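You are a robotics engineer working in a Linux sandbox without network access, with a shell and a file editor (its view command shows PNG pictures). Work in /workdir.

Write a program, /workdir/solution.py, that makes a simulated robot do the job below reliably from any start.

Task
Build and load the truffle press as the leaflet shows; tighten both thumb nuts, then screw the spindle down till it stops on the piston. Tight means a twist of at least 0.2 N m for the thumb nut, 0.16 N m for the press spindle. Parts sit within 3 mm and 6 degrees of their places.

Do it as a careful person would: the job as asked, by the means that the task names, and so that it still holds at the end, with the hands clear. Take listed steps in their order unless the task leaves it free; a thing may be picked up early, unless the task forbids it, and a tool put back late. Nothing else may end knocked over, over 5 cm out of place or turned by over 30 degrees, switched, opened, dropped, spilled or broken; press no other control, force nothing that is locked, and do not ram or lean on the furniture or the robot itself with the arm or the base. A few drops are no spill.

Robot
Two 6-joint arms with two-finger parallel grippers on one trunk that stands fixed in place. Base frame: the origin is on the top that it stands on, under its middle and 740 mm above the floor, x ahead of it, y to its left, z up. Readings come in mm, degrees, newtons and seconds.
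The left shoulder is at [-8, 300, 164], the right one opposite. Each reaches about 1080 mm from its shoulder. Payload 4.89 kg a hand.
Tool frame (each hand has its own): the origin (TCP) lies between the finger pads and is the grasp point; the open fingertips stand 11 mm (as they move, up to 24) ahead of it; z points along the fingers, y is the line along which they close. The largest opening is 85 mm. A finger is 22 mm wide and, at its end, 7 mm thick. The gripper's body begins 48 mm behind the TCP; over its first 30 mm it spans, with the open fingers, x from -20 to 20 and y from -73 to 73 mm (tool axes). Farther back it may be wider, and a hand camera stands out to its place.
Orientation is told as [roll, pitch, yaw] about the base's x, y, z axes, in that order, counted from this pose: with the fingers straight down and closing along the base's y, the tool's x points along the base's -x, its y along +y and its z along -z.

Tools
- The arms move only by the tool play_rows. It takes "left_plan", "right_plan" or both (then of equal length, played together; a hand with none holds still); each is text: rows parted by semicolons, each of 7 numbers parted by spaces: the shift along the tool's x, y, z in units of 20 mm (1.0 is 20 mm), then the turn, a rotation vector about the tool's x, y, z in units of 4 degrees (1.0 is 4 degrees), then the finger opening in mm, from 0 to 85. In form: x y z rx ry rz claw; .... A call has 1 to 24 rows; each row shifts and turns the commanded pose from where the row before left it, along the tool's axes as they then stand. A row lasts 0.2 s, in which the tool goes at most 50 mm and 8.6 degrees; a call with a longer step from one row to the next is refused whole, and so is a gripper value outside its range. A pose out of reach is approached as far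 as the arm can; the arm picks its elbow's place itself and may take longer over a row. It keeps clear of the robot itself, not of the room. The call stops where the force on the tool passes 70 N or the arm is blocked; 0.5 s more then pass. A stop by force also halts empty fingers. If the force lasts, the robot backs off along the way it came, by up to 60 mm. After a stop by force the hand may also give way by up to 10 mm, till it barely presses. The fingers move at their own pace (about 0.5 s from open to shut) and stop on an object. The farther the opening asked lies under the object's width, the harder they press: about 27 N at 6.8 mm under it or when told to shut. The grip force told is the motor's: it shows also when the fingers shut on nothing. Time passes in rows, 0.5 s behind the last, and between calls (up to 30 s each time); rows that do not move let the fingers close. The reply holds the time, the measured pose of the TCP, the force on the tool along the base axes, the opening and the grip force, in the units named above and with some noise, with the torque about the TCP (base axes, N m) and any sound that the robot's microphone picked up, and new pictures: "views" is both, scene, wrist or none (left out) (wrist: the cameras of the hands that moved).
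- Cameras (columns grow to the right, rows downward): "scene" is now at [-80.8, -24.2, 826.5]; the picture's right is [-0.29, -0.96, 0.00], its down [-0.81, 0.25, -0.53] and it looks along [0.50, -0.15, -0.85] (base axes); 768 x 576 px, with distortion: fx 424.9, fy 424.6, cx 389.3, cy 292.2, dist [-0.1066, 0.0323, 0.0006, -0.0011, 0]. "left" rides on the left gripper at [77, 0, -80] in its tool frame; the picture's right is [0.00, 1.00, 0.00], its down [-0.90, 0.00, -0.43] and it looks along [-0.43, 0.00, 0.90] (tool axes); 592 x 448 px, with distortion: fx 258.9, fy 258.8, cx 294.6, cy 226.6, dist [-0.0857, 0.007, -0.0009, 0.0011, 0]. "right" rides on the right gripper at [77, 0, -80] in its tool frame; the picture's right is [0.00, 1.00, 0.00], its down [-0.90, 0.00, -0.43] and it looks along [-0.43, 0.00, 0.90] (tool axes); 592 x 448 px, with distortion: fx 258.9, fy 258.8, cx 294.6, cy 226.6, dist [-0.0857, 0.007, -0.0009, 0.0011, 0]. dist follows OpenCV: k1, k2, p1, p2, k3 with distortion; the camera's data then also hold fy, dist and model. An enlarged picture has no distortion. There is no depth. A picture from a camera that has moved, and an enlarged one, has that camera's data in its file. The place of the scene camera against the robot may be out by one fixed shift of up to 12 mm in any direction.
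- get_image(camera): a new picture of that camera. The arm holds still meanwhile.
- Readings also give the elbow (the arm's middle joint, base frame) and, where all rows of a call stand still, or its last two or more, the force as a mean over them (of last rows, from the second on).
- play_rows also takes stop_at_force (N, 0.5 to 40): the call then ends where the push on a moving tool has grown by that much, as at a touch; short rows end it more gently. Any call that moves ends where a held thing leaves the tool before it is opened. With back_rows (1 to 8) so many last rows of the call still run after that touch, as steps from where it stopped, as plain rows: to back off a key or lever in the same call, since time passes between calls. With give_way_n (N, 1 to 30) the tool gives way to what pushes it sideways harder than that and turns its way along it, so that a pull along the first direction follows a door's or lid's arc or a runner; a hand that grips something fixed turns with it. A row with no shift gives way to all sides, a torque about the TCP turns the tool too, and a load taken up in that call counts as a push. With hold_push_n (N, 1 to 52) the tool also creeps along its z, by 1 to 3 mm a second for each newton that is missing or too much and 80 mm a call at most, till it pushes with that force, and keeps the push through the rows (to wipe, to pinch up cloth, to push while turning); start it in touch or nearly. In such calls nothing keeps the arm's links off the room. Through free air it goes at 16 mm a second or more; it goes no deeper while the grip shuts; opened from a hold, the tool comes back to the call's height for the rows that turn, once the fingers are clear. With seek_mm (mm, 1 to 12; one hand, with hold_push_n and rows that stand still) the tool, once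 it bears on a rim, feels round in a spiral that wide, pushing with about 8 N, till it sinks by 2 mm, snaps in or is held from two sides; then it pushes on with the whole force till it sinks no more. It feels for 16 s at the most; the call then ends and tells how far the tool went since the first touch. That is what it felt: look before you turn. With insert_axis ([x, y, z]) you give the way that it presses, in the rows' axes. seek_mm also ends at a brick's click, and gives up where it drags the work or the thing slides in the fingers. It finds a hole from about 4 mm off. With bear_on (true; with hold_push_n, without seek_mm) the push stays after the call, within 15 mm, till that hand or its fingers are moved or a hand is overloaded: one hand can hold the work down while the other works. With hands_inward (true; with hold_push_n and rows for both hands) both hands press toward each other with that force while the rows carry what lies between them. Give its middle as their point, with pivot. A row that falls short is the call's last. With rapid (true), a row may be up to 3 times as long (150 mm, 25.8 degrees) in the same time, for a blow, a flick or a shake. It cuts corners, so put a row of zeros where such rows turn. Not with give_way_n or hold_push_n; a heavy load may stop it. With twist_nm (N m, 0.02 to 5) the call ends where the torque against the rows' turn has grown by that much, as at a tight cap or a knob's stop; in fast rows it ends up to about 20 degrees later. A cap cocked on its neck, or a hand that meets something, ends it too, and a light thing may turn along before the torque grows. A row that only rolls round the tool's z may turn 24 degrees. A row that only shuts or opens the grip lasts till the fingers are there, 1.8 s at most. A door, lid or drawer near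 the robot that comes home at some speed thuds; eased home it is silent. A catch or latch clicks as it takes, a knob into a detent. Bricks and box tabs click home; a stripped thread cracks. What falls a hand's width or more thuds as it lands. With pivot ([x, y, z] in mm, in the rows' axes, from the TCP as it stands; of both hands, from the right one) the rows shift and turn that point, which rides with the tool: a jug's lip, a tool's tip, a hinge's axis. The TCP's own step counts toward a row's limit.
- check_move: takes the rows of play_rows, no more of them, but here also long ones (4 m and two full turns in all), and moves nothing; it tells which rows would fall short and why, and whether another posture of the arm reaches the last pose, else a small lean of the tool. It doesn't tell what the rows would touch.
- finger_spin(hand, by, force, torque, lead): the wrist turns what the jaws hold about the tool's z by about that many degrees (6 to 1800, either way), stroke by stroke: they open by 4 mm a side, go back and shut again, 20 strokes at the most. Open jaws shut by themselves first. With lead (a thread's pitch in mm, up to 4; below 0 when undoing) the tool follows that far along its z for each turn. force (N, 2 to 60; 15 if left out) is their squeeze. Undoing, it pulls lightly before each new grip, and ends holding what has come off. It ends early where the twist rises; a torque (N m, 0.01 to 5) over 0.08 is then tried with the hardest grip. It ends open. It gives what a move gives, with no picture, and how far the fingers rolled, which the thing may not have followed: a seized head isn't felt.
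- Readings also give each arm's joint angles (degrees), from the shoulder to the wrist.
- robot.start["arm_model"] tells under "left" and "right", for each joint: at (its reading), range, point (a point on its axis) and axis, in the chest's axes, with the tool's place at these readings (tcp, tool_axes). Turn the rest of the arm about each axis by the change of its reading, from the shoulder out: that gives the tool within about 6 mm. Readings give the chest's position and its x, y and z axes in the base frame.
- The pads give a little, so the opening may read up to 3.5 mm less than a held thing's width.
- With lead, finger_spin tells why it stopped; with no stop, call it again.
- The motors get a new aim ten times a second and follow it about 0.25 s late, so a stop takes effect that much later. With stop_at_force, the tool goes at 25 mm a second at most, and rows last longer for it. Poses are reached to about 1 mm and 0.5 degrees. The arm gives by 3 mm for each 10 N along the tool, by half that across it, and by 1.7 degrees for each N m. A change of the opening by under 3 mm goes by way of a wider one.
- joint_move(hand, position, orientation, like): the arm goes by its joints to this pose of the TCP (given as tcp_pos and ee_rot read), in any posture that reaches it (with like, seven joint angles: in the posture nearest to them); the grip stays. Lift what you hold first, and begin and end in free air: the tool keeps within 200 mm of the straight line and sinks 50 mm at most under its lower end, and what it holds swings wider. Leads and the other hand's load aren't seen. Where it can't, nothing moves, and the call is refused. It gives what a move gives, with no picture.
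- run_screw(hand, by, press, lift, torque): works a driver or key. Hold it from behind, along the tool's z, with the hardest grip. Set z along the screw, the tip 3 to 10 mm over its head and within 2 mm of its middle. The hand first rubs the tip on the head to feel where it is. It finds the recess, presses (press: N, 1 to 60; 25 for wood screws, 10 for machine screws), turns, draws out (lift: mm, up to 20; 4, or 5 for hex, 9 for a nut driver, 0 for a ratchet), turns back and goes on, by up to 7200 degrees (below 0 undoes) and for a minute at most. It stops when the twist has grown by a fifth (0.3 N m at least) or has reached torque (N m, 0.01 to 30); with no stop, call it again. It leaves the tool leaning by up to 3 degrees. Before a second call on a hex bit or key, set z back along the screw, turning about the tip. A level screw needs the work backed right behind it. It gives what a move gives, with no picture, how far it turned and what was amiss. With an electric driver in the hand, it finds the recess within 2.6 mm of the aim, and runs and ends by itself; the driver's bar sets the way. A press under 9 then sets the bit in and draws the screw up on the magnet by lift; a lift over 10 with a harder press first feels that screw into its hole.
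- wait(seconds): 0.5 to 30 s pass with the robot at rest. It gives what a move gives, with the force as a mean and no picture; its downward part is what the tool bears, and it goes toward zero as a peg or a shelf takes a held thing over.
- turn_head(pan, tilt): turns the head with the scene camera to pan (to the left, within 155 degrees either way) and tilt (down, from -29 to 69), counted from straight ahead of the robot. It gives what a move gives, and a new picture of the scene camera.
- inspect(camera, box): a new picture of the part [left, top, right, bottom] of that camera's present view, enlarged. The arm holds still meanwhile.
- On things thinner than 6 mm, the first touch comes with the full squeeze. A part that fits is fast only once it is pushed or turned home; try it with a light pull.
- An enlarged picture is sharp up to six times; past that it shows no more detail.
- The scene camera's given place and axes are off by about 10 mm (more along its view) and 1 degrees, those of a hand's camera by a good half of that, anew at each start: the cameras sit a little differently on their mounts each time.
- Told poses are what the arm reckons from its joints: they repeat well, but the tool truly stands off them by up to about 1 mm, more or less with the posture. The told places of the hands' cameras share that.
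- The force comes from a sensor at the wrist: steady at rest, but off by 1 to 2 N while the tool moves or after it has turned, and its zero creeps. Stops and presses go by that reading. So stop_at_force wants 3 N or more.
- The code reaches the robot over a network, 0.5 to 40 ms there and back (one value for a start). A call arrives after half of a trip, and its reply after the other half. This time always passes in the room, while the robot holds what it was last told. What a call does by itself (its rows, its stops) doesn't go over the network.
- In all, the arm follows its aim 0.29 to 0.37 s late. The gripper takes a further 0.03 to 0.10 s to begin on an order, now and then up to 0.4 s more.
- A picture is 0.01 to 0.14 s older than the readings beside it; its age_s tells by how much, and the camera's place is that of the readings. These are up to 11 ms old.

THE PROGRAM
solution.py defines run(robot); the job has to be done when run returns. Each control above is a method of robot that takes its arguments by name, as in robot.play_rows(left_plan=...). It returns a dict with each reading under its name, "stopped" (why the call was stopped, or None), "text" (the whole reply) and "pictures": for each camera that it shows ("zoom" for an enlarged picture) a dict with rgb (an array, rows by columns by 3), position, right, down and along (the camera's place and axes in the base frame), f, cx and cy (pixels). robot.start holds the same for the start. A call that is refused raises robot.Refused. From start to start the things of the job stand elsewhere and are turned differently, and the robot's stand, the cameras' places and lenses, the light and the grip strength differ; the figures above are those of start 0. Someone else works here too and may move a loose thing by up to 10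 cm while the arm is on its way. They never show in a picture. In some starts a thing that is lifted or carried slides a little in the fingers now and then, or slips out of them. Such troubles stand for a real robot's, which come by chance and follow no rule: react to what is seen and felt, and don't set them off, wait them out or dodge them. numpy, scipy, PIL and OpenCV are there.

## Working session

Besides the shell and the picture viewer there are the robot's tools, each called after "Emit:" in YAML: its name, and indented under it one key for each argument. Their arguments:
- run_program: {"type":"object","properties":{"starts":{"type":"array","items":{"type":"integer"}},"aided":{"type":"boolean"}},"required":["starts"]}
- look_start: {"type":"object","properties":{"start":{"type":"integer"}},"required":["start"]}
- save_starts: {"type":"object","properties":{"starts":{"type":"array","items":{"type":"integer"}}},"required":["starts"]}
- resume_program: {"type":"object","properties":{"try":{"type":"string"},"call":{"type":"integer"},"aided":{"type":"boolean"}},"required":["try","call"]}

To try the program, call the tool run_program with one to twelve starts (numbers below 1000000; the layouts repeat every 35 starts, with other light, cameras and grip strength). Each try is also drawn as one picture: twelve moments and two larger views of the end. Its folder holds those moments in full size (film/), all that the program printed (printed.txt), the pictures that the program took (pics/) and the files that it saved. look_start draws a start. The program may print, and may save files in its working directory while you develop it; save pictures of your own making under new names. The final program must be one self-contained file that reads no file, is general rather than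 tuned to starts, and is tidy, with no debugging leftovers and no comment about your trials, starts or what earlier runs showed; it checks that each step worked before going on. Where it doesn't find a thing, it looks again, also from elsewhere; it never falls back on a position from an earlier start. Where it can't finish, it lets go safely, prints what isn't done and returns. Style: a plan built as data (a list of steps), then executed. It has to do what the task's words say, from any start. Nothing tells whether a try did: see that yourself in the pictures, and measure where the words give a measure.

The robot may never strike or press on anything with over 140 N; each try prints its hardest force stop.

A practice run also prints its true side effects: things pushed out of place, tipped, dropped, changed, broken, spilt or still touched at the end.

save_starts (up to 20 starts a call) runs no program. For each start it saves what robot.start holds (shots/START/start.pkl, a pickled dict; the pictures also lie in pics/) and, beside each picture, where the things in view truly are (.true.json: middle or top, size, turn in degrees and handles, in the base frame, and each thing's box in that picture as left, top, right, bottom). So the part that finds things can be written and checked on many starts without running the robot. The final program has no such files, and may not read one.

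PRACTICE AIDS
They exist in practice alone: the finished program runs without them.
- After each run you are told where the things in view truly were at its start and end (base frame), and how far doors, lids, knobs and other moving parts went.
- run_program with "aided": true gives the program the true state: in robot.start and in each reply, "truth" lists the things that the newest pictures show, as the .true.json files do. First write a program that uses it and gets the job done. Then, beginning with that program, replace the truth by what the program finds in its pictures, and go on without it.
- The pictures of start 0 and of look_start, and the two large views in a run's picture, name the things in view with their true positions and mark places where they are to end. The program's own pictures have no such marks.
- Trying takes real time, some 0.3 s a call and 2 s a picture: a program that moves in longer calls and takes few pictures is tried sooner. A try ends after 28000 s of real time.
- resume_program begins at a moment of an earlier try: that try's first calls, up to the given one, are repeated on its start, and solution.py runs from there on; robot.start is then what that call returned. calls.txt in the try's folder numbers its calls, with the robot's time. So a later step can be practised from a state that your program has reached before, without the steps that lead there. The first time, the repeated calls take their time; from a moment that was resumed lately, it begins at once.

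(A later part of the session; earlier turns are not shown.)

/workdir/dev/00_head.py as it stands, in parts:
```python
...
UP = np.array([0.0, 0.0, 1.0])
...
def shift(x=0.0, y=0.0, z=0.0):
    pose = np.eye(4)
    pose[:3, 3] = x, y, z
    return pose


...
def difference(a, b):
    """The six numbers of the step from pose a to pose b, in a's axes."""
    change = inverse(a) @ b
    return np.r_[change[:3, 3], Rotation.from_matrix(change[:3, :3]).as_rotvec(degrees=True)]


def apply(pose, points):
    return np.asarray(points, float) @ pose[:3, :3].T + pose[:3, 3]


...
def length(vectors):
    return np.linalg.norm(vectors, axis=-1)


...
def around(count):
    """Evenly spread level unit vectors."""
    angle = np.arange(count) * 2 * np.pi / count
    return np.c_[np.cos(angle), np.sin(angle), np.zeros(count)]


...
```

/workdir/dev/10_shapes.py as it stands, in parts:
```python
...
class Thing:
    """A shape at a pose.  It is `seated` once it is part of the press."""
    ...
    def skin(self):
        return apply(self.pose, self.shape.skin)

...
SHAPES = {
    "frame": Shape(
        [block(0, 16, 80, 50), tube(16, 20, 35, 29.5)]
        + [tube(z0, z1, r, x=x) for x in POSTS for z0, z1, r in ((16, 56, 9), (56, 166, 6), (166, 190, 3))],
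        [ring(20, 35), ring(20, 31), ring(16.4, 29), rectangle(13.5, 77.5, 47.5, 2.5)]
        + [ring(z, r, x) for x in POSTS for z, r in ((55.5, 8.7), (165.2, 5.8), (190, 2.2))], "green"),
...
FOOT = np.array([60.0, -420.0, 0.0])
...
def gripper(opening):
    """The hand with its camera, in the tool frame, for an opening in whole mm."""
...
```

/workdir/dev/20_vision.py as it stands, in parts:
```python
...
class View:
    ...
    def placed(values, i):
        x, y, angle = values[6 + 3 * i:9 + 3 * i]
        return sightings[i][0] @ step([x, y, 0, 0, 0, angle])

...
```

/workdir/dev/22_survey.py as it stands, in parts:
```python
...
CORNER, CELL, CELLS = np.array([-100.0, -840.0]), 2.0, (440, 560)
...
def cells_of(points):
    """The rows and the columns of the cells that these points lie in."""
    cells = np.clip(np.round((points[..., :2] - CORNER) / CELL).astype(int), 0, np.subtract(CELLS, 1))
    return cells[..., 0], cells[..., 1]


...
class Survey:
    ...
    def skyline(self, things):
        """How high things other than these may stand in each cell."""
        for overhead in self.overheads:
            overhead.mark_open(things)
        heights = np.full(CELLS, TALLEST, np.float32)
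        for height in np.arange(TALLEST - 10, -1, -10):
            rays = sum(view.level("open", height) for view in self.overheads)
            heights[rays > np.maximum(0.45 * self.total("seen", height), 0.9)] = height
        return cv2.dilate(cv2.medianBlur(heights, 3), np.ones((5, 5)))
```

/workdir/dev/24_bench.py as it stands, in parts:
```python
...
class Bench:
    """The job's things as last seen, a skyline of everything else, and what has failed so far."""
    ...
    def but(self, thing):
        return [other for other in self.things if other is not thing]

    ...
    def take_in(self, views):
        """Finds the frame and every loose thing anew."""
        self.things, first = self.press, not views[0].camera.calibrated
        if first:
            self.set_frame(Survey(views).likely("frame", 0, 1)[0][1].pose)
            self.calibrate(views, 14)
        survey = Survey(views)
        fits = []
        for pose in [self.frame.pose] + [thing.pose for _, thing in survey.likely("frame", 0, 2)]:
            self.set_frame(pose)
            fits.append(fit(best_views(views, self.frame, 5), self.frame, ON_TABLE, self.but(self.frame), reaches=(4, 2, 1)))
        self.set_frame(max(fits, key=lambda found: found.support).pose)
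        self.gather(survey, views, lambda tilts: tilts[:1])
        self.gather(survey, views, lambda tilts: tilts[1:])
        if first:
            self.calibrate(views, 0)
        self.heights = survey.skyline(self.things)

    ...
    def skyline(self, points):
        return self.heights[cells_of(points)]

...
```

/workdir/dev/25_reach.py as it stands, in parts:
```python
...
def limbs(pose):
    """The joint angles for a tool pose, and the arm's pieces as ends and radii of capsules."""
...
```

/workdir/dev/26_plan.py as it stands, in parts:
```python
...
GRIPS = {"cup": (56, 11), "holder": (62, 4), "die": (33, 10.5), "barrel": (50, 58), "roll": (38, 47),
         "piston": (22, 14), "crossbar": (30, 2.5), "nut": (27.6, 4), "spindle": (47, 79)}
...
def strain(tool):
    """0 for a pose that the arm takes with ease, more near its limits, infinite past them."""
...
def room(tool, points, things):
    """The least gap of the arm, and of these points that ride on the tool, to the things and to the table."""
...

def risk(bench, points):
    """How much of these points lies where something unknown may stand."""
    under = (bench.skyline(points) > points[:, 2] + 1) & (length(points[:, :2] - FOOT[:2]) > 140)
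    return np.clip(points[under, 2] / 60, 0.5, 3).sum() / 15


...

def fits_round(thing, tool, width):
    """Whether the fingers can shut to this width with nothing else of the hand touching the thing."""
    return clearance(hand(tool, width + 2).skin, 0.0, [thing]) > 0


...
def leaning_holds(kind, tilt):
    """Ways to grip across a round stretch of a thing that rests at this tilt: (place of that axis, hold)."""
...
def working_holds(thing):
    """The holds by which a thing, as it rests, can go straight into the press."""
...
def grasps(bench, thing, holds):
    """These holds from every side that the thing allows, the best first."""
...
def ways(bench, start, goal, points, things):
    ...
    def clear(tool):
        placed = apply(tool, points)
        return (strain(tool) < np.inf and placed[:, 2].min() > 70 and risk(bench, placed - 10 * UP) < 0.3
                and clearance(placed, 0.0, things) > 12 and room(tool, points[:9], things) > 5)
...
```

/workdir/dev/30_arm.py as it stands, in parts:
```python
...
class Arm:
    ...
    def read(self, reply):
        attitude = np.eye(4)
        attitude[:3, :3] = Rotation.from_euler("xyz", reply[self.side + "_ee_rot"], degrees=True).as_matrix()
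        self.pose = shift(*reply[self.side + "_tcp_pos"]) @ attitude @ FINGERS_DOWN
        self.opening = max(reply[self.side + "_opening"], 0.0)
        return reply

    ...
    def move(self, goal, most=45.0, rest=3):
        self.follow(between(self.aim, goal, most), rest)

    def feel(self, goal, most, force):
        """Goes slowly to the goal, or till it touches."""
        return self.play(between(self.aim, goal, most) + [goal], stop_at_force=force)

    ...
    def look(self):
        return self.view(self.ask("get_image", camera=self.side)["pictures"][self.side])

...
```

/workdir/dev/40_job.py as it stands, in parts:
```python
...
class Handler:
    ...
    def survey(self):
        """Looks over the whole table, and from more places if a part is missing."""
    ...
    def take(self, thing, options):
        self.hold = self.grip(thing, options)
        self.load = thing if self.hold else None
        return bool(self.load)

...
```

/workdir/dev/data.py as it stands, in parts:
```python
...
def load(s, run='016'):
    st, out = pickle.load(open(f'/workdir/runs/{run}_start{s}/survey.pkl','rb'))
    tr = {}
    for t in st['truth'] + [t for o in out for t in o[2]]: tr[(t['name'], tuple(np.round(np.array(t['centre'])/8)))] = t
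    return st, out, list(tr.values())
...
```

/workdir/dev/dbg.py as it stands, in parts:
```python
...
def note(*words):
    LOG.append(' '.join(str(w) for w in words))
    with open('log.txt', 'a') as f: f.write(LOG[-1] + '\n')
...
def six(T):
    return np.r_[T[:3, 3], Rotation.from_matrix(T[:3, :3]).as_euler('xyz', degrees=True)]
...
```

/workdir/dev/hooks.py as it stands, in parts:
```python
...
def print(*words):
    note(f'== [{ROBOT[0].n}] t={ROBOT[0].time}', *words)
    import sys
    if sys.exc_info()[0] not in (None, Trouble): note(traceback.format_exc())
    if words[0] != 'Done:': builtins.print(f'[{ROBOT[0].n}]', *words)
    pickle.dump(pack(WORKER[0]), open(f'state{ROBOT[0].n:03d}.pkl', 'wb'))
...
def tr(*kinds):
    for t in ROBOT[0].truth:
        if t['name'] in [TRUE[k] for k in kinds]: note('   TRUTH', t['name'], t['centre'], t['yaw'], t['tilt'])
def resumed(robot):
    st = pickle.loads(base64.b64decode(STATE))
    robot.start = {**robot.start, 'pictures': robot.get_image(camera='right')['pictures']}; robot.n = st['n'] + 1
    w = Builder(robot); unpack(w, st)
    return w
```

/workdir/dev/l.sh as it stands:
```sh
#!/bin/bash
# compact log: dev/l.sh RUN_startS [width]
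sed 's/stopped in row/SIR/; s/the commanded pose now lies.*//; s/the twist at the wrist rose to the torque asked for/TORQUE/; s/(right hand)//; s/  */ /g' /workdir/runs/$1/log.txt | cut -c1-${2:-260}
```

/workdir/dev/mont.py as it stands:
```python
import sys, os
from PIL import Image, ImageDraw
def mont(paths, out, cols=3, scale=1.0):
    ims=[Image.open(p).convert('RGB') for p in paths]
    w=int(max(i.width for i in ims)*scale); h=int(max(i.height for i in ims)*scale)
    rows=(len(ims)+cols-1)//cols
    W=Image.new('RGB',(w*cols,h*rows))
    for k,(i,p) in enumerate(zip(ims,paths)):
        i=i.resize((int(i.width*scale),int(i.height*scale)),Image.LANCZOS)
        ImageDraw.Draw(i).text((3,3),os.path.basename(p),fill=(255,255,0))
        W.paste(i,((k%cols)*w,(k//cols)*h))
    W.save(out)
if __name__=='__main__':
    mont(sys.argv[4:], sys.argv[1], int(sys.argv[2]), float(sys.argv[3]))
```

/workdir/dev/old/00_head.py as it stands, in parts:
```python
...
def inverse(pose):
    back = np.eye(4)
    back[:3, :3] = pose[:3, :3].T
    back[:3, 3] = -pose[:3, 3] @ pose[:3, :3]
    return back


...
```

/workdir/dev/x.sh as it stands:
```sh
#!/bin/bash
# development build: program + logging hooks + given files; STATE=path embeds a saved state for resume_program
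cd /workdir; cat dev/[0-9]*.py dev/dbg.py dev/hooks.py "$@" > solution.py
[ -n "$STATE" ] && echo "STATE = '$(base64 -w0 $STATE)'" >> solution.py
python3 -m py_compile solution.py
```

```bash
cd /workdir; dev/l.sh 023_start15 250 | awk '/\[309\] t=/,/\[448\]/' | grep -vE "^ \[(31[7-9]|3[23][0-9]|34[0-3]|35[3-9]|3[67][0-9])\]" | cut -c1-235 | head -70
```

```text
== [309] t=941.3 Done: second thumb nut tight
 [311] 944.8 play_r1 [418.7 -339.8 269.8] [0.6 0.7 -24.4] F[0.8 -0.7 -0.6] M[0.09 0.1 0.01] o41.3 g0.0 
 [312] 948.5 play_r14 [468.8 -364.1 107.7] [0.5 33.0 -4.5] F[-0.9 0.4 -0.5] M[-0.03 -0.12 0.06] o69.3 g0.0 
 FIT[313] spindle s0.67 d[ 1.86 12.54 -7.72 14.02 -1.5 0. ] at [ 557.87 -373.6 11.91 87.77 0.02 -96.47] err [ 1.69 0.61 -8.24] true tilt 88 yaw -96.0
 [314] 951.1 play_r3 [476.9 -365.3 71.6] [0.7 21.4 -6.1] F[9.3 -4.1 4.1] M[0.58 1.24 0.05] o69.3 g0.1 
 [315] 953.2 play_r13 {'stop_at_force': 6} [476.4 -365.8 53.0] [1.6 21.2 -5.4] F[-0.7 0.3 -1.0] M[-0.04 -0.03 0.02] o69.3 g0.2 SIR 7 : TOUCH; 
== [315] t=953.2 Trouble: something is in the way of the fingers at the spindle
 [316] 955.5 play_r7 [476.3 -366.0 98.3] [1.5 21.1 -5.5] F[-0.7 0.3 -0.9] M[-0.03 -0.04 -0.01] o69.3 g0.1 
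 [344] 1000.5 play_r18 [398.1 -60.6 329.7] [-0.2 0.0 -28.9] F[1.1 -0.3 -0.4] M[0.03 0.17 0.02] o85.0 g0.1 
 [347] 1004.5 play_r13 [185.8 -62.5 329.6] [0.1 -0.1 9.8] F[0.1 0.4 -0.5] M[-0.06 0.03 -0.01] o85.0 g0.0 
 SURVEY[348] 10 views 5s cam [-1.5 -2.02 5.25 0.13 -0.14 0.29] frame [ 367 -342 95]; stand [ 410 -474 20]; spindle [ 501 -369 14] t73
 [350] 1015.5 play_r22 [474.1 -366.0 136.6] [-0.5 53.5 -7.3] F[-1.7 0.3 -0.8] M[-0.01 -0.07 0.0] o69.3 g0.1 the right wrist leant on something, up to 59 N | hardest press of base, trunk or arm so far: 38 N | stops so far: 1 | SIR 20 : 
== [350] t=1015.5 Trouble: the right arm was stopped: SIR 20 : the arm was blocked (hand on something outside); the commanded pose is now the measured one
 [351] 1017.8 play_r7 [473.9 -365.9 181.7] [-0.5 53.4 -7.3] F[-1.7 0.2 -1.3] M[0.0 0.0 -0.01] o69.3 g0.1 hardest press of base, trunk or arm so far: 38 N | stops so far: 1
 [382] 1066.6 play_r11 [185.7 -61.9 330.6] [0.1 0.0 10.1] F[0.2 0.8 -0.9] M[-0.1 0.04 -0.02] o85.0 g0.1 hardest press of base, trunk or arm so far: 38 N | stops so far: 1
 SURVEY[383] 10 views 5s cam [-1.5 -2.02 5.25 0.13 -0.14 0.29] frame [ 368 -341 95]; stand [ 410 -475 20]; spindle [ 511 -371 17] t80
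 [385] 1078.3 play_r22 [476.0 -365.8 106.1] [-0.6 27.4 -8.8] F[-0.5 0.2 0.0] M[-0.04 -0.06 0.03] o69.3 g0.1 hardest press of base, trunk or arm so far: 38 N | stops so far: 1
 FIT[386] spindle s0.76 d[-3.36 -0.48 -0.25 -2.42 1.89 0. ] at [ 557.8 -374.18 7.79 77.19 -0.13 -96.63] err [0.78 0.06 2.32] true tilt 77 yaw -100.0
 [387] 1080.6 play_r3 [476.9 -365.0 83.6] [-0.2 29.8 -6.8] F[-1.4 0.2 -0.8] M[-0.04 -0.11 0.01] o69.3 g0.1 hardest press of base, trunk or arm so far: 38 N | stops so far: 1
 [388] 1084.3 play_r14 {'stop_at_force': 6} [477.3 -365.4 34.6] [-0.2 29.8 -6.8] F[0.5 0.0 0.0] M[0.01 0.07 -0.01] o69.3 g0.0 hardest press of base, trunk or arm so far: 38 N | stops so far: 1
 [389] 1085.9 play_r2 [477.4 -365.3 34.8] [-0.2 29.8 -6.8] F[0.6 0.1 0.6] M[-0.01 0.03 0.0] o45.8 g25.9 hardest press of base, trunk or arm so far: 38 N | stops so far: 1
 [391] 1091.9 play_r23 [309.9 -163.9 118.5] [-0.1 29.9 -30.2] F[1.1 -0.3 -0.6] M[0.05 0.14 0.05] o45.8 g25.5 hardest press of base, trunk or arm so far: 38 N | stops so far: 1
 [392] 1095.9 play_r16 {'stop_at_force': 8} [309.7 -162.9 47.9] [-0.1 29.9 -30.2] F[0.2 0.2 -1.1] M[-0.03 0.02 0.02] o45.8 g25.9 hardest press of base, trunk or arm so far: 38 N | stops so far: 1
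 [393] 1098.2 play_r11 {'stop_at_force': 4} [309.8 -162.8 35.1] [-0.1 29.9 -30.2] F[-0.3 -0.2 0.8] M[0.04 0.01 0.01] o45.8 g25.3 hardest press of base, trunk or arm so far: 38 N | stops so far: 1 | SIR 8 : TOUCH; 
 [394] 1099.7 play_r2 [309.7 -162.8 35.0] [-0.1 29.9 -30.2] F[-0.2 -0.6 0.5] M[0.09 -0.04 -0.02] o57.0 g0.2 hardest press of base, trunk or arm so far: 38 N | stops so far: 1
 [395] 1102.0 play_r7 [309.6 -162.8 80.1] [-0.1 29.9 -30.2] F[0.1 -0.1 -0.1] M[0.02 0.03 -0.01] o57.0 g0.2 hardest press of base, trunk or arm so far: 38 N | stops so far: 1
 [397] 1104.7 play_r8 [309.6 -163.6 330.4] [0.0 29.7 -30.2] F[0.0 0.3 -0.4] M[0.0 0.04 0.0] o57.0 g0.1 hardest press of base, trunk or arm so far: 38 N | stops so far: 1
 [398] 1108.4 play_r12 [185.9 -62.8 330.5] [0.2 0.2 10.0] F[-0.2 0.4 -0.4] M[-0.03 -0.02 -0.04] o85.0 g0.0 hardest press of base, trunk or arm so far: 38 N | stops so far: 1
 [401] 1112.0 play_r11 [398.6 -61.2 329.9] [-0.2 0.0 -28.9] F[1.4 -0.2 0.1] M[0.04 0.21 -0.02] o85.0 g0.0 hardest press of base, trunk or arm so far: 38 N | stops so far: 1
 [404] 1117.6 play_r20 [416.1 -18.4 329.9] [-0.1 0.1 -131.0] F[3.8 -2.8 0.7] M[0.41 0.58 0.03] o85.0 g0.1 hardest press of base, trunk or arm so far: 38 N | stops so far: 1
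 [407] 1121.6 play_r13 [277.7 -198.4 329.8] [0.0 0.0 -90.0] F[3.1 -1.9 0.4] M[0.3 0.48 0.01] o85.0 g0.0 hardest press of base, trunk or arm so far: 38 N | stops so far: 1
 [410] 1126.8 play_r19 [285.2 -278.5 330.1] [0.0 0.1 1.9] F[0.0 0.4 -0.8] M[-0.04 0.05 -0.06] o85.0 g0.1 hardest press of base, trunk or arm so far: 38 N | stops so far: 1
 [413] 1133.1 play_r24 [448.0 -332.5 329.8] [0.2 -0.1 158.2] F[-4.3 3.8 -1.1] M[-0.53 -0.56 -0.11] o85.0 g0.1 hardest press of base, trunk or arm so far: 38 N | stops so far: 1
 [414] 1134.2 play_r1 [448.0 -332.5 329.8] [0.2 -0.1 158.2] F[-4.1 4.0 -1.4] M[-0.55 -0.54 -0.12] o85.0 g0.0 hardest press of base, trunk or arm so far: 38 N | stops so far: 1
 [417] 1138.7 play_r16 [291.7 -399.0 329.9] [-0.1 0.0 90.2] F[-2.7 2.7 -1.7] M[-0.34 -0.37 -0.09] o85.0 g0.0 hardest press of base, trunk or arm so far: 38 N | stops so far: 1
 [420] 1142.5 play_r12 [450.1 -554.5 329.9] [-0.1 0.0 127.0] F[-3.8 2.6 -1.9] M[-0.36 -0.49 -0.11] o85.0 g0.1 hardest press of base, trunk or arm so far: 38 N | stops so far: 1
 [423] 1147.9 play_r20 [419.7 -640.6 329.7] [0.0 -0.2 30.0] F[-0.7 1.5 -1.3] M[-0.21 -0.05 -0.05] o85.0 g0.0 hardest press of base, trunk or arm so far: 38 N | stops so far: 1
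 [426] 1152.2 play_r14 [201.6 -620.3 330.2] [0.0 0.2 -18.1] F[0.9 -0.6 -0.5] M[0.08 0.15 -0.03] o85.0 g0.2 hardest press of base, trunk or arm so far: 38 N | stops so far: 1
 SURVEY[427] 10 views 7s cam [-1.5 -2.02 5.25 0.13 -0.14 0.29] frame [ 367 -342 95]; stand [ 410 -475 20]; spindle [ 340 -179 17] t78
 [429] 1165.5 play_r24 [304.5 -159.7 330.3] [-0.6 51.0 150.3] F[-2.6 2.0 -1.2] M[-0.23 -0.36 -0.17] o69.3 g0.0 hardest press of base, trunk or arm so far: 38 N | stops so far: 1
 [430] 1168.7 play_r10 [305.3 -159.6 103.8] [-0.4 50.9 150.8] F[-2.6 1.8 -1.4] M[-0.23 -0.39 -0.17] o69.3 g0.1 hardest press of base, trunk or arm so far: 38 N | stops so far: 1
 FIT[431] spindle s0.68 d[ 3.06 0.62 1.18 -0.85 -1.32 -0. ] at [ 378.18 -203.38 7.4 77.06 -0.07 -120.32] err [-0.84 -1.11 2.04] true tilt 77 yaw -124.0
 [432] 1171.0 play_r2 [304.3 -160.0 82.5] [0.3 50.1 149.8] F[-2.6 2.5 -0.9] M[-0.26 -0.34 -0.21] o69.3 g0.0 hardest press of base, trunk or arm so far: 38 N | stops so far: 1
 [433] 1174.6 play_r14 {'stop_at_force': 6} [304.4 -160.0 30.0] [0.4 50.1 149.8] F[0.0 -0.2 -0.1] M[0.02 0.01 0.02] o69.3 g0.1 hardest press of base, trunk or arm so far: 38 N | stops so far: 1
 [434] 1177.1 play_r2 [303.9 -159.7 30.1] [0.3 50.0 149.8] F[-0.2 -0.6 -0.2] M[0.06 -0.05 0.07] o45.5 g25.7 hardest press of base, trunk or arm so far: 38 N | stops so far: 1
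 [436] 1183.2 play_r24 [353.0 -250.2 294.9] [-38.2 -1.1 31.6] F[3.1 -1.7 -0.6] M[0.2 0.41 -0.11] o45.5 g25.4 hardest press of base, trunk or arm so far: 38 N | stops so far: 1
 [437] 1188.1 play_r20 [367.3 -337.0 295.2] [-0.1 -26.9 -88.2] F[6.4 -4.3 0.7] M[0.62 0.89 -0.3] o45.5 g25.2 hardest press of base, trunk or arm so far: 38 N | stops so far: 1
 FIT[438] spindle inhand s0.82 d[-0.51 0.67 0.64 0.1 0.14 -0. ] at [ 367.82 -340.96 205.69 0.24 0.18 1.71] err [1.1 0.85 0.19] true tilt 0 yaw -13.0
 FIT[439] crossbar s0.81 d[ 0.72 -0.24 0. 0. 0. 0.23] at [ 368.21 -341.73 166. 0. 0. 2.09] err [ 0.21 -0.73 0. ] true tilt 0 yaw 2.0
 [440] 1190.5 play_r2 [367.4 -337.2 295.8] [-0.1 -26.9 -88.2] F[7.3 -4.4 0.6] M[0.62 1.02 -0.36] o45.5 g26.2 hardest press of base, trunk or arm so far: 38 N | stops so far: 1
 [441] 1192.5 play_r6 {'stop_at_force': 10} [367.3 -337.2 272.5] [-0.1 -26.9 -88.2] F[-0.2 -0.5 -0.6] M[0.13 -0.04 0.03] o45.5 g25.7 hardest press of base, trunk or arm so far: 38 N | stops so far: 1
 [442] 1195.2 play_r10 {'stop_at_force': 8} [367.6 -336.0 262.5] [-0.1 -27.0 -88.2] F[-0.5 0.3 0.5] M[-0.09 -0.08 0.02] o45.5 g25.7 hardest press of base, trunk or arm so far: 38 N | stops so far: 1 | SIR 10 : TOUCH; 
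 [443] 1196.6 play_r2 [367.6 -336.0 262.5] [-0.1 -27.0 -88.2] F[-0.1 0.2 -0.2] M[-0.05 -0.02 -0.01] o57.7 g0.1 hardest press of base, trunk or arm so far: 38 N | stops so far: 1
 [444] 1198.8 play_r7 [367.7 -335.8 307.6] [-0.1 -27.0 -88.2] F[-0.1 0.0 -0.6] M[-0.04 -0.02 -0.04] o58.1 g0.1 hardest press of base, trunk or arm so far: 38 N | stops so far: 1
 FIT[445] spindle s0.62 d[-0.33 3.37 1.49 0.58 0.33 0. ] at [ 367.76 -338.38 174.49 0.58 0.33 2.09] err [0.18 2.16 1.99] true tilt 0 yaw -13.0
 FIT[445] spindle s0.60 d[-0.33 3.97 1.59 0.93 0.32 0. ] at [ 367.74 -337.78 174.59 0.93 0.32 2.09] err [0.17 2.47 2.08] true tilt 0 yaw -13.0
== [445] t=1198.8 Trouble: the spindle does not sit right
 [446] 1203.4 play_r7 [367.4 -335.7 351.7] [-0.1 -27.0 -88.2] F[0.3 0.0 -0.3] M[-0.04 0.03 -0.06] o58.1 g0.1 hardest press of base, trunk or arm so far: 38 N | stops so far: 1
 [448] 1208.2 play_r18 [185.8 -61.8 330.1] [-0.1 -0.1 9.9] F[-4.5 3.5 -1.2] M[-0.48 -0.65 -0.07] o85.0 g0.1 hardest press of base, trunk or arm so far: 38 N | stops so far: 1
```

```bash
cd /workdir; for s in 0 2 3 9 10 15; do dev/l.sh 023_start$s 200 | grep -B1 -E "Done: (catch|die|barrel|paste|piston|crossbar)" | grep FIT | sed 's/ at .*err/ err/; s/true tilt/tt/; s/yaw.*//' ; done | awk '{$1=""; print}' | sort | cut -c1-110
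```

```text
 barrel s0.92 d[ 0.17 0.39 1.04 0.1 -0.03 -0. ] err [0.46 0.44 1.04] tt 0
 barrel s0.96 d[-0.57 0.74 0.71 -0.04 -0.01 -0. ] err [-0.1 -0.17 0.71] tt 0
 barrel s0.97 d[ 1.04 0.2 0.44 0.04 -0.02 0. ] err [-0.52 -0.11 0.44] tt 0
 barrel s0.97 d[-0.03 -0.36 1.56 -0.06 -0.02 0. ] err [ 0.73 -0.2 1.56] tt 0
 barrel s0.97 d[-0.23 0.11 0.21 0.05 0.1 -0. ] err [0.1 0.35 0.21] tt 0
 barrel s0.98 d[-0.36 0.42 0.84 -0.14 -0.25 -0. ] err [-1.02 -0.54 0.84] tt 0
 crossbar s0.67 d[ 2.11 0.41 0.38 0.53 -0.04 -0. ] err [0.82 0.61 0.38] tt 0
 crossbar s0.75 d[ 1.2 -0.24 0.69 -0.08 0.01 0. ] err [-0.22 0.65 0.69] tt 0
 crossbar s0.80 d[ 0.74 0.51 0.21 0.33 0.08 -0. ] err [-0.36 0.51 0.21] tt 0
 crossbar s0.81 d[ 0.31 0.34 -0.03 -0.14 -0.62 -0. ] err [-0.9 0.1 -0.03] tt 0
 crossbar s0.81 d[-0.03 -0.23 0.76 0.36 0.42 -0. ] err [-0.06 -0.09 0.76] tt 0
 crossbar s0.84 d[-0.26 -0.32 1.46 0.09 0.12 0. ] err [ 0.88 -0.72 1.46] tt 0
 cup s0.89 d[ 0.53 -0.41 1.09 -0.06 -0.35 -0. ] err [-0.8 -1.73 1.09] tt 0
 cup s0.89 d[0.28 0.23 0.37 0. 0.05 0. ] err [0.24 1.09 0.37] tt 0
 cup s0.90 d[ 0.17 0.41 0.52 0.04 -0.19 -0. ] err [-0.88 -0.6 0.52] tt 0
 cup s0.90 d[-0.05 -0.11 1.2 -0.16 -0.01 -0. ] err [ 0.11 -0.85 1.2 ] tt 0
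 cup s0.93 d[ 0.16 -0.29 1.39 -0.05 0.06 -0. ] err [ 0.56 -1.07 1.39] tt 0
 cup s0.94 d[ 0.24 0.12 1.13 -0.01 -0.08 -0. ] err [-0.42 -0.3 1.13] tt 0
 die s0.80 d[-0.09 0.11 2.29 -0.35 0.36 0. ] err [ 1.21 -0.62 2.29] tt 0
 die s0.84 d[ 0.78 -0.97 1.05 0.19 0.17 -0. ] err [ 0.3 -0.46 1.05] tt 0
 die s0.86 d[-0.27 0.11 0.87 0.03 -0.24 -0. ] err [-0.51 -1.2 0.87] tt 0
 die s0.88 d[ 0.36 -0.79 -0.05 0.24 -0.11 -0. ] err [-1. -0.49 -0.05] tt 0
 die s0.89 d[-0.58 -0.08 1.11 0.04 -0.02 0. ] err [-0.2 -0.39 1.11] tt 0
 die s0.94 d[-0.49 -0.09 0.43 0.12 -0.04 -0. ] err [-0.01 0.93 0.43] tt 0
 holder s0.86 d[-0.14 0.49 0.6 -0.18 0.1 -0. ] err [0.31 0.87 0.6 ] tt 0
 holder s0.88 d[-0.23 -0.4 1.24 0.14 0.19 -0. ] err [1.15 0.23 1.24] tt 0
 holder s0.90 d[-0.9 -0.55 0.91 0.04 -0.36 0. ] err [ 0.31 -2.09 0.91] tt 0
 holder s0.91 d[ 0.62 0.1 0.61 -0.16 0.44 0. ] err [0.65 0.21 0.61] tt 0
 holder s0.91 d[-0.07 -0.37 0.63 0.13 0.03 0. ] err [-1.07 -0.08 0.63] tt 0
 holder s0.93 d[-0.14 -0.32 1.35 0.07 -0.11 0. ] err [ 0.93 -0.3 1.35] tt 0
 piston s0.81 d[-0.02 -0.36 0.92 -0.05 -1.51 0. ] err [-1.41 -1.21 0.91] tt 0
 piston s0.84 d[ 0.72 -0. 0.05 0.16 -0.45 -0. ] err [0.92 1.25 0.05] tt 0
 piston s0.86 d[ 0.37 -0.11 0.32 -0.04 -1.13 0. ] err [-0.26 -0.09 0.31] tt 0
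 piston s0.87 d[ 0.2 -0. 0.82 0.29 -0.92 -0. ] err [ 0.12 -0.37 0.82] tt 0
 piston s0.87 d[ 0.26 0.42 1.19 -0.01 -0.95 -0. ] err [ 1.1 -0.93 1.19] tt 0
 piston s0.89 d[ 0.38 -0.6 0.78 -0.03 -1.21 -0. ] err [-0.73 0.39 0.78] tt 0
 roll s0.83 d[ 1.71 -0.65 1.16 0.26 -0.84 -0. ] err [-0.95 0.64 1.16] tt 0
 roll s0.84 d[ 0.82 0.02 1.57 -0.49 -0.22 -0. ] err [0.33 0.72 1.57] tt 0
 roll s0.89 d[ 0.97 -0.32 1.5 0.51 -0.55 -0. ] err [-0.56 0.18 1.5 ] tt 0
 roll s0.94 d[ 1.89 -0.96 1.57 -0.04 -0.82 -0. ] err [-0.25 -0.78 1.57] tt 0
 roll s0.95 d[ 1.99 0.39 0.74 0.06 -1.67 0. ] err [-0.53 0.58 0.73] tt 0
 roll s0.98 d[ 1.13 0.42 1.39 -0.69 -0.59 -0. ] err [-0.21 -0.56 1.38] tt 0
```

```bash
cd /workdir; cat /tmp/core.py; cat > dev/sky.py <<'EOF'
exec(open('/tmp/core.py').read())
import sys, glob
def load_state(f):
    st = pickle.load(open(f,'rb')); B = Bench()
    for k,T,seated in st['things']: t = Thing(SHAPES[k],T,k); t.seated=seated; B.things.append(t)
    B.heights = np.frombuffer(zlib.decompress(st['heights']), np.float32).reshape(CELLS).copy()
    return B, st
def skypic(B, pts=None):
    im = cv2.applyColorMap(np.uint8(np.clip(B.heights/280*255,0,255)), cv2.COLORMAP_VIRIDIS)
    for t in B.things: im[cells_of(t.skin)] = (255,255,255)
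    if pts is not None: im[cells_of(pts)] = (0,0,255)
    return im[::-1, ::-1]
EOF
cat > /tmp/t40.py <<'EOF'
exec(open('/workdir/dev/sky.py').read())
ims=[]
B,st = load_state('/workdir/runs/023_start15/state350.pkl')
tool = st['aim']; j, ends = limbs(tool); print(j, ends[3:])
pts = np.vstack([np.linspace(a,b,30) for a,b in ends] + [apply(tool, gripper(69).skin[::3])])
ims.append(skypic(B, pts))
for s in (1,3,9):
    f = sorted(glob.glob(f'/workdir/runs/023_start{s}/state*.pkl'))[1]
    ims.append(skypic(load_state(f)[0]))
cv2.imwrite('/tmp/m.png', np.vstack([np.hstack(ims[:2]), np.hstack(ims[2:])]))
EOF
python3 /tmp/t40.py
```

```text
import glob, pickle
for f in sorted(glob.glob('/workdir/dev/[0-9]*.py')): exec(compile(open(f).read(), f, 'exec'))
exec(open('/workdir/dev/dbg.py').read())
[-9.77 26.21 91.85 64.6  92.49 -1.47] [[[ 246.19 -444.96  545.29]
  [ 587.09 -503.68  360.89]]

 [[ 585.9  -510.57  360.89]
  [ 608.65 -378.52  360.89]]

 [[ 599.84 -377.    372.94]
  [ 667.32 -388.62  280.54]]

 [[ 679.29 -390.02  289.46]
  [ 583.48 -378.81  218.09]]]
```

View /tmp/m.png

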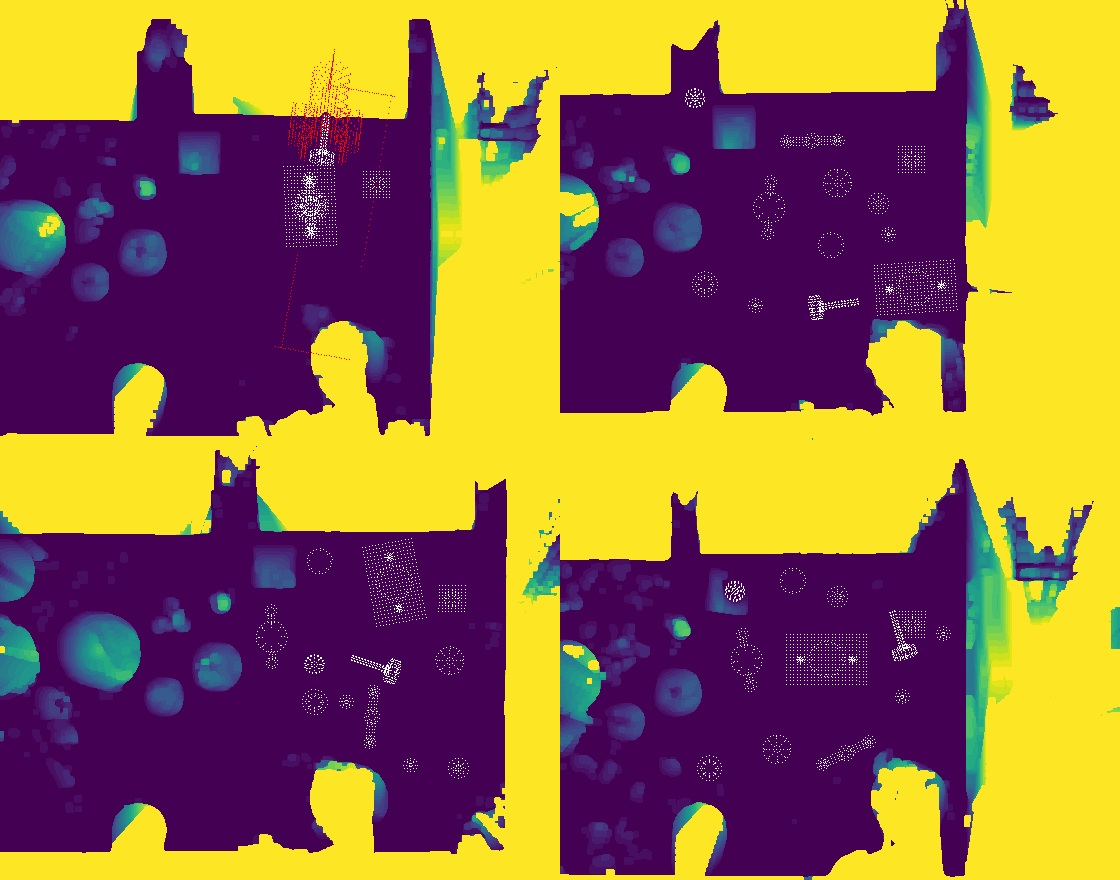

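```bash
cd /workdir; python3 - <<'EOF'
import json,glob
import numpy as np
for s in (15,1):
  seen=set()
  for f in glob.glob(f'shots/{s}/pics/*.true.json'):
    d=json.load(open(f)); d = d if isinstance(d,list) else d.get('things',d)
    for t in d:
        k=(t['name'],str(t.get('centre')))
        if k not in seen and ('leaflet' in t['name'] or 'auger' in t['name'] or 'tower' in t['name'] or 'board' in t['name'] or 'lid' in t['name']):
            seen.add(k); print(s,{a:b for a,b in t.items() if a!='box'})
for s in range(20):
    for f in glob.glob(f'shots/{s}/pics/*.true.json'):
        d=json.load(open(f)); d = d if isinstance(d,list) else d.get('things',d)
        t=[t for t in d if t['name']=='press frame']
        if t: c=t[0]['centre']; print(s, round(np.hypot(c[0]-60,c[1]+420)), end='; '); break
EOF
ls runs/023_start15/pics | sed -n '1,400p' | grep -E "^(33|34).*png"
```

```text
15 {'name': 'fountain auger', 'centre': [400.0, -15.0, 88.0], 'size': [24.0, 24.0, 160.0], 'yaw': -90.0, 'tilt': 0, 'foot_top_z': [8.0, 168.0]}
15 {'name': 'auger holder', 'centre': [400.0, -15.0, 30.0], 'size': [52.0, 52.0, 60.0], 'yaw': -90.0, 'tilt': 0, 'foot_top_z': [0.0, 60.0]}
15 {'name': 'fountain tower', 'centre': [378.0, 85.0, 70.0], 'size': [70.0, 63.0, 140.0], 'yaw': -90.0, 'tilt': 0, 'foot_top_z': [0.0, 140.0]}
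15 {'name': 'small white board', 'centre': [473.0, -120.0, 2.0], 'size': [75.0, 75.0, 4.0], 'yaw': -90.0, 'tilt': 0, 'foot_top_z': [0.0, 4.0]}
15 {'name': 'gift box lid', 'centre': [380.0, -785.0, 30.0], 'size': [242.0, 158.0, 59.0], 'yaw': -90.0, 'tilt': 0, 'foot_top_z': [0.0, 59.0]}
1 {'name': 'fountain auger', 'centre': [450.0, 35.0, 88.0], 'size': [24.0, 24.0, 160.0], 'yaw': -90.0, 'tilt': 0, 'foot_top_z': [8.0, 168.0]}
1 {'name': 'auger holder', 'centre': [450.0, 35.0, 30.0], 'size': [52.0, 52.0, 60.0], 'yaw': -90.0, 'tilt': 0, 'foot_top_z': [0.0, 60.0]}
1 {'name': 'fountain tower', 'centre': [428.0, 135.0, 70.0], 'size': [70.0, 63.0, 140.0], 'yaw': -90.0, 'tilt': 0, 'foot_top_z': [0.0, 140.0]}
1 {'name': 'small white board', 'centre': [523.0, -70.0, 2.0], 'size': [75.0, 75.0, 4.0], 'yaw': -90.0, 'tilt': 0, 'foot_top_z': [0.0, 4.0]}
0 369; 1 142; 2 381; 3 442; 4 369; 5 434; 6 369; 7 366; 8 369; 9 325; 10 443; 11 394; 12 332; 13 320; 14 369; 15 318; 16 394; 17 309; 18 500; 19 374; 330_zoom.png
331_zoom.png
337_zoom.png
342_zoom.png
```

```bash
cd /workdir; grep -l leaflet shots/*/pics/*.true.json | head -3; python3 - <<'EOF'
import json,glob
seen=set()
for f in sorted(glob.glob('/workdir/shots/*/pics/*.true.json')):
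    d=json.load(open(f)); d = d if isinstance(d,list) else d.get('things',d)
    for t in d:
        k=(t['name'],str(t.get('centre')))
        if k not in seen and 'leaflet' in t['name'] and len(seen)<8:
            seen.add(k); print(f.split('/')[3],{a:b for a,b in t.items() if a!='box'})
EOF
python3 dev/mont.py /tmp/m.png 2 1 runs/023_start15/film/$(ls runs/023_start15/film | sed -n 1p) runs/023_start15/film/$(ls runs/023_start15/film | sed -n 9p)
```

```text
shots/0/pics/000_left.true.json
shots/0/pics/000_right.true.json
shots/0/pics/000_scene.true.json
0 {'name': 'leaflet', 'centre': [698.0, -223.0, 133.0], 'size': [420.0, 193.0, 265.0], 'yaw': -90.0, 'tilt': 0, 'foot_top_z': [0.0, 265.0]}
10 {'name': 'leaflet', 'centre': [689.0, 70.0, 133.0], 'size': [420.0, 193.0, 265.0], 'yaw': -90.0, 'tilt': 0, 'foot_top_z': [0.0, 265.0]}
11 {'name': 'leaflet', 'centre': [687.0, -129.0, 133.0], 'size': [420.0, 193.0, 265.0], 'yaw': -91.0, 'tilt': 0, 'foot_top_z': [0.0, 265.0]}
17 {'name': 'leaflet', 'centre': [694.0, -255.0, 133.0], 'size': [420.0, 193.0, 265.0], 'yaw': -90.0, 'tilt': 0, 'foot_top_z': [0.0, 265.0]}
4 {'name': 'leaflet', 'centre': [697.0, -267.0, 133.0], 'size': [420.0, 193.0, 265.0], 'yaw': -89.0, 'tilt': 0, 'foot_top_z': [0.0, 265.0]}
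9 {'name': 'leaflet', 'centre': [650.0, -215.0, 133.0], 'size': [420.0, 193.0, 265.0], 'yaw': -90.0, 'tilt': 0, 'foot_top_z': [0.0, 265.0]}
```

View /tmp/m.png

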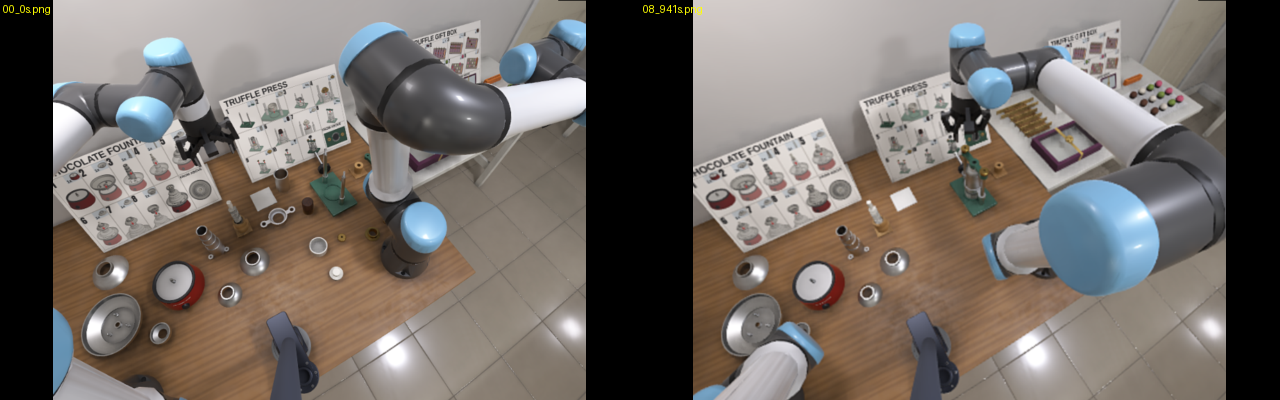

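```bash
cd /workdir; python3 - <<'EOF'
p='dev/22_survey.py'; s=open(p).read()
s=s.replace('''        return cv2.dilate(cv2.medianBlur(heights, 3), np.ones((5, 5)))
''','''        return cv2.dilate(cv2.medianBlur(heights, 3), np.ones((5, 5)))


def with_surroundings(heights):
    """Fills in what lies round the wood: leaflets that lean back beyond it, and low things beside it."""
    free = heights < 15
    beyond = np.cumsum(free[::-1], 0)[::-1] == 0
    heights = np.where(beyond, 20 + 2.3 * CELL * np.cumsum(beyond, 0), heights)
    return np.float32(np.where(CELL * free.sum(0) < 150, 90, heights))
''')
open(p,'w').write(s)
p='dev/24_bench.py'; s=open(p).read()
s=s.replace("self.heights = survey.skyline(self.things)","self.heights = with_surroundings(survey.skyline(self.things))")
open(p,'w').write(s)

p='dev/26_plan.py'; s=open(p).read()
a=s.index("def risk("); b=s.index("def fits_round")
s=s[:a]+'''def risk(bench, tool, points):
    """How much of the wrist, and of these points that ride on the tool, lies where something unknown may stand."""
    def share(placed):
        under = (bench.skyline(placed) > placed[:, 2] + 1) & (length(placed[:, :2] - FOOT[:2]) > 140)
        return np.clip(placed[under, 2] / 60, 0.5, 3).sum() / 15
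    ends, underside = limbs(tool)[1][3:], np.vstack([around(8), (around(8) - UP) / 1.4, -UP])
    wrist = np.linspace(ends[:, 0], ends[:, 1], 6).reshape(-1, 1, 3)[1:] + 54 * underside
    return share(apply(tool, points)) + 20 * share(wrist.reshape(-1, 3))


def pose_cost(bench, tool, opening, thing):
    """How awkward it is to have the hand there, at this thing."""
    cost = strain(tool)
    if cost < np.inf:
        skin = gripper(round(opening)).skin
        gap, doubt = room(tool, skin, bench.but(thing)), risk(bench, tool, skin)
        cost += np.inf if gap < 0.5 or doubt > 50 else (8 / gap) ** 2 + 6 * np.log1p(doubt / 3) + doubt / 2
        cost += 8 * sum(length(pose[:2, 3] - tool[:2, 3]) < 25 and length(difference(pose, tool)[3:]) < 25
                        for pose in bench.shunned_poses)
    return cost


'''+s[b:]
s=s.replace("placed[:, 2].min() > 70 and risk(bench, placed - 10 * UP) < 0.3","placed[:, 2].min() > 70 and risk(bench, shift(z=-10) @ tool, points) < 0.3")
open(p,'w').write(s)
EOF
cat > /tmp/t41.py <<'EOF'
exec(open('/workdir/dev/sky.py').read())
ims=[]
for s in (15,1,3,9):
    f = sorted(glob.glob(f'/workdir/runs/023_start{s}/state*.pkl'))[1]
    B,_=load_state(f); B.heights=with_surroundings(B.heights); ims.append(skypic(B))
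cv2.imwrite('/tmp/m.png', np.vstack([np.hstack(ims[:2]), np.hstack(ims[2:])]))
B,st = load_state('/workdir/runs/023_start15/state350.pkl'); B.heights=with_surroundings(B.heights)
print('failed pose', risk(B, st['aim'], gripper(69).skin))
for s in (0,1,2,3,9,10,15):
    f = sorted(glob.glob(f'/workdir/runs/023_start{s}/state*.pkl'))[1]
    B,_=load_state(f); B.heights=with_surroundings(B.heights); o=''
    for t in B.things:
        if t.kind in GRIPS:
            g = grasps(B,t,working_holds(t))
            o += f" {t.kind[:3]} " + (f"{g[0].cost:.0f}/{risk(B,g[0].tool,gripper(round(g[0].opening)).skin):.0f}" if g else '-')
    print(s,o)
EOF
python3 /tmp/t41.py
cat > dev/e21.py <<'EOF'
def work(robot):
    w = resumed(robot); B = w.bench; B.heights = with_surroundings(B.heights); f = B.frame
    opts = [g for g in grasps(B, f, leaning_holds('frame', 0)) if abs(g.hold.held[1, 0]) > 0.98]
    for g in opts[:6]: note('opt', g.cost, six(g.tool), g.opening, six(inverse(f.pose) @ g.tool))
    w.take(f, opts)
    for dz in (8, 8, 20, 40):
        w.arm.move(shift(z=dz) @ w.arm.aim, 4); w.arm.look(); tr('frame')
    w.arm.move(shift(x=40) @ w.arm.aim, 10); w.arm.move(shift(x=-40) @ w.arm.aim, 30); w.arm.look(); tr('frame')
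    for _ in range(6):
        if w.arm.feel(shift(z=-15) @ w.arm.aim, 3, 10): break
    w.arm.look(); tr('frame')
EOF
STATE=runs/023_start1/state028.pkl dev/x.sh dev/e21.py; sed -n '26,30p' runs/023_start1/calls.txt | cut -c1-100
```

```text
failed pose 303.98924867325604
0  pis 0/0 hol 0/0 cup 1/0 bar 0/0 rol 0/0 cro - nut 2/1 nut 1/0 die - spi 12/0
1  pis 0/0 hol 0/0 cup 0/0 bar 0/0 die 0/0 nut - nut 0/0 rol 0/0 cro 0/0 spi 9/0
2  pis 0/0 hol 0/0 cro 3/0 die 0/0 nut 0/0 cup - bar 0/0 rol 0/0 nut - spi 38/20
3  hol 0/0 cup 0/0 pis - bar 0/0 nut - die - rol 0/0 cro - nut - spi 11/0
9  pis 0/0 hol 0/0 cup 1/0 rol 0/0 bar 0/0 cro - nut - nut 0/0 die 0/0 spi 11/0
10  pis 2/0 cup 2/0 cro 0/0 hol 0/0 die 0/0 bar 0/0 nut - nut - rol 0/0 spi 31/0
15  hol 0/0 cup 2/0 pis - bar 0/0 cro 19/15 rol 0/0 nut - nut - die - spi 28/0
26 35.5 s check_move
27 38.3 s play_rows
28 38.3 s get_image
29 54.9 s check_move
30 59.5 s play_rows
```

View /tmp/m.png

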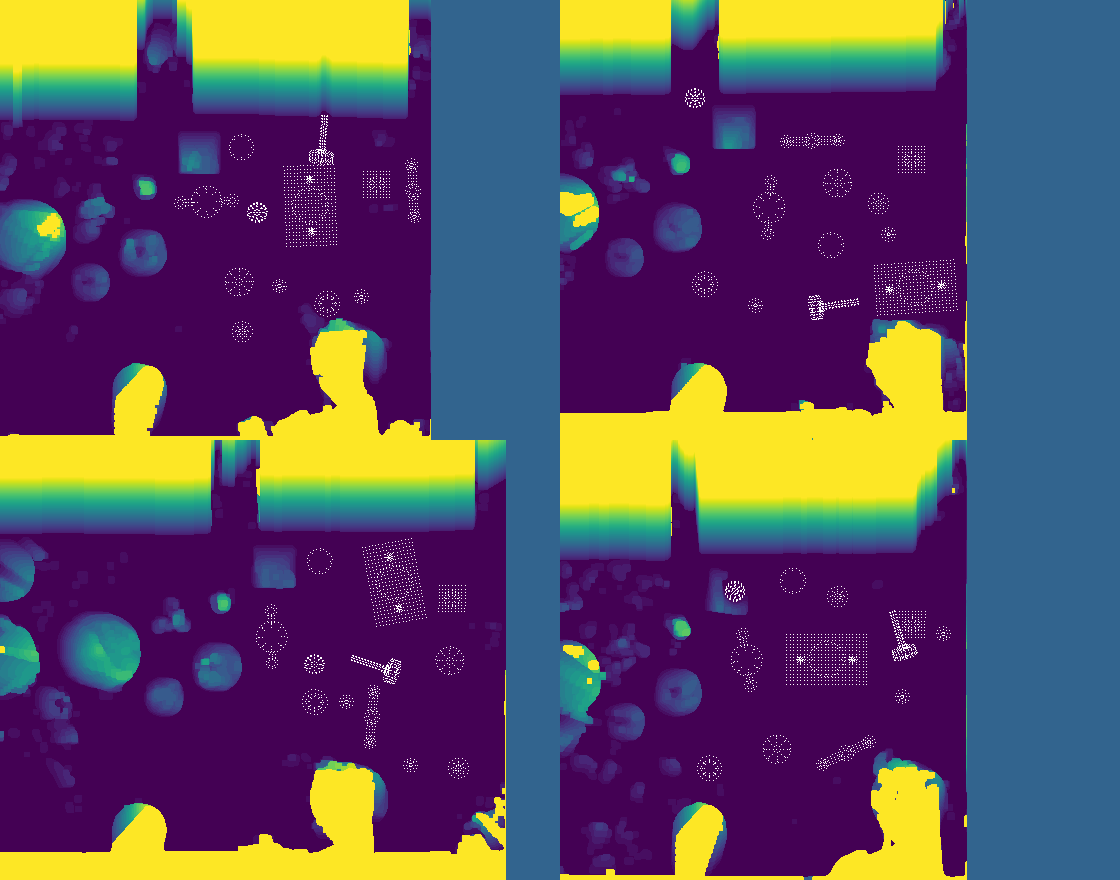

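```bash
cd /workdir; python3 - <<'EOF'
p='dev/22_survey.py'; s=open(p).read()
s=s.replace('''    return np.float32(np.where(CELL * free.sum(0) < 150, 90, heights))
''','''    beside = CELL * ndimage.minimum_filter1d(free.sum(0), 9) < 150
    return np.float32(np.where(beside, np.minimum(heights, 90), heights))
''')
open(p,'w').write(s)
EOF
STATE=runs/023_start1/state028.pkl dev/x.sh dev/e21.py
```

```text
(no output)
```

Emit:
resume_program:
  try: "023_start1"
  call: 28
  aided: true

```text
start 1: the program ran to its end; ended at 80 s after 25 calls; force stops 0; side effects: pp base is still touched; picture: runs/024_start1/film.png
truly, at the start (base frame, mm): press frame middle [201.0, -433.0, 95.0], turned 96.0 degrees; catch cup middle [413.0, -276.0, 13.0], turned 47.0 degrees; die holder middle [364.0, -140.0, 9.0], turned -4.0 degrees; brass die middle [211.0, -11.0, 8.0], turned -167.0 degrees; press barrel middle [289.0, -263.0, 40.0], turned 148.0 degrees; chilled paste roll middle [580.0, 8.0, 29.0], turned -66.0 degrees; press piston middle [372.0, -358.0, 12.0], turned -75.0 degrees; press crossbar middle [497.0, -225.0, 7.0], turned 91.0 degrees; thumb nut middle [311.0, -378.0, 8.0], turned -43.0 degrees; thumb nut middle [169.0, -112.0, 8.0], turned -87.0 degrees; press spindle middle [171.0, -270.0, 16.0], turned -150.0 degrees; fountain auger middle [450.0, 35.0, 88.0], turned -90.0 degrees; auger holder middle [450.0, 35.0, 30.0], turned -90.0 degrees; fountain tower middle [428.0, 135.0, 70.0], turned -90.0 degrees; small white board middle [523.0, -70.0, 2.0], turned -90.0 degrees; medium fountain tier middle [325.0, 45.0, 15.0], turned -90.0 degrees
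truly, at the end (base frame, mm): press frame middle [212.0, -434.0, 96.0], turned 90.0 degrees; catch cup middle [413.0, -276.0, 13.0], turned 47.0 degrees; die holder middle [364.0, -140.0, 9.0], turned -4.0 degrees; brass die middle [211.0, -11.0, 8.0], turned -167.0 degrees; press barrel middle [289.0, -263.0, 40.0], turned 148.0 degrees; chilled paste roll middle [580.0, 8.0, 29.0], turned -66.0 degrees; press piston middle [372.0, -358.0, 12.0], turned -75.0 degrees; press crossbar middle [497.0, -225.0, 7.0], turned 91.0 degrees; thumb nut middle [311.0, -378.0, 8.0], turned -43.0 degrees; thumb nut middle [169.0, -112.0, 8.0], turned -87.0 degrees; press spindle middle [171.0, -270.0, 16.0], turned -150.0 degrees; spindle holder middle [460.0, -425.0, 20.0], turned -90.0 degrees; fountain base middle [353.0, 270.0, 41.0], turned -90.0 degrees; gift box lid middle [430.0, -735.0, 30.0], turned -90.0 degrees; fountain tower middle [428.0, 135.0, 70.0], turned -90.0 degrees; leaflet middle [689.0, 270.0, 133.0], turned -90.0 degrees
cpu 6 steps 0
```

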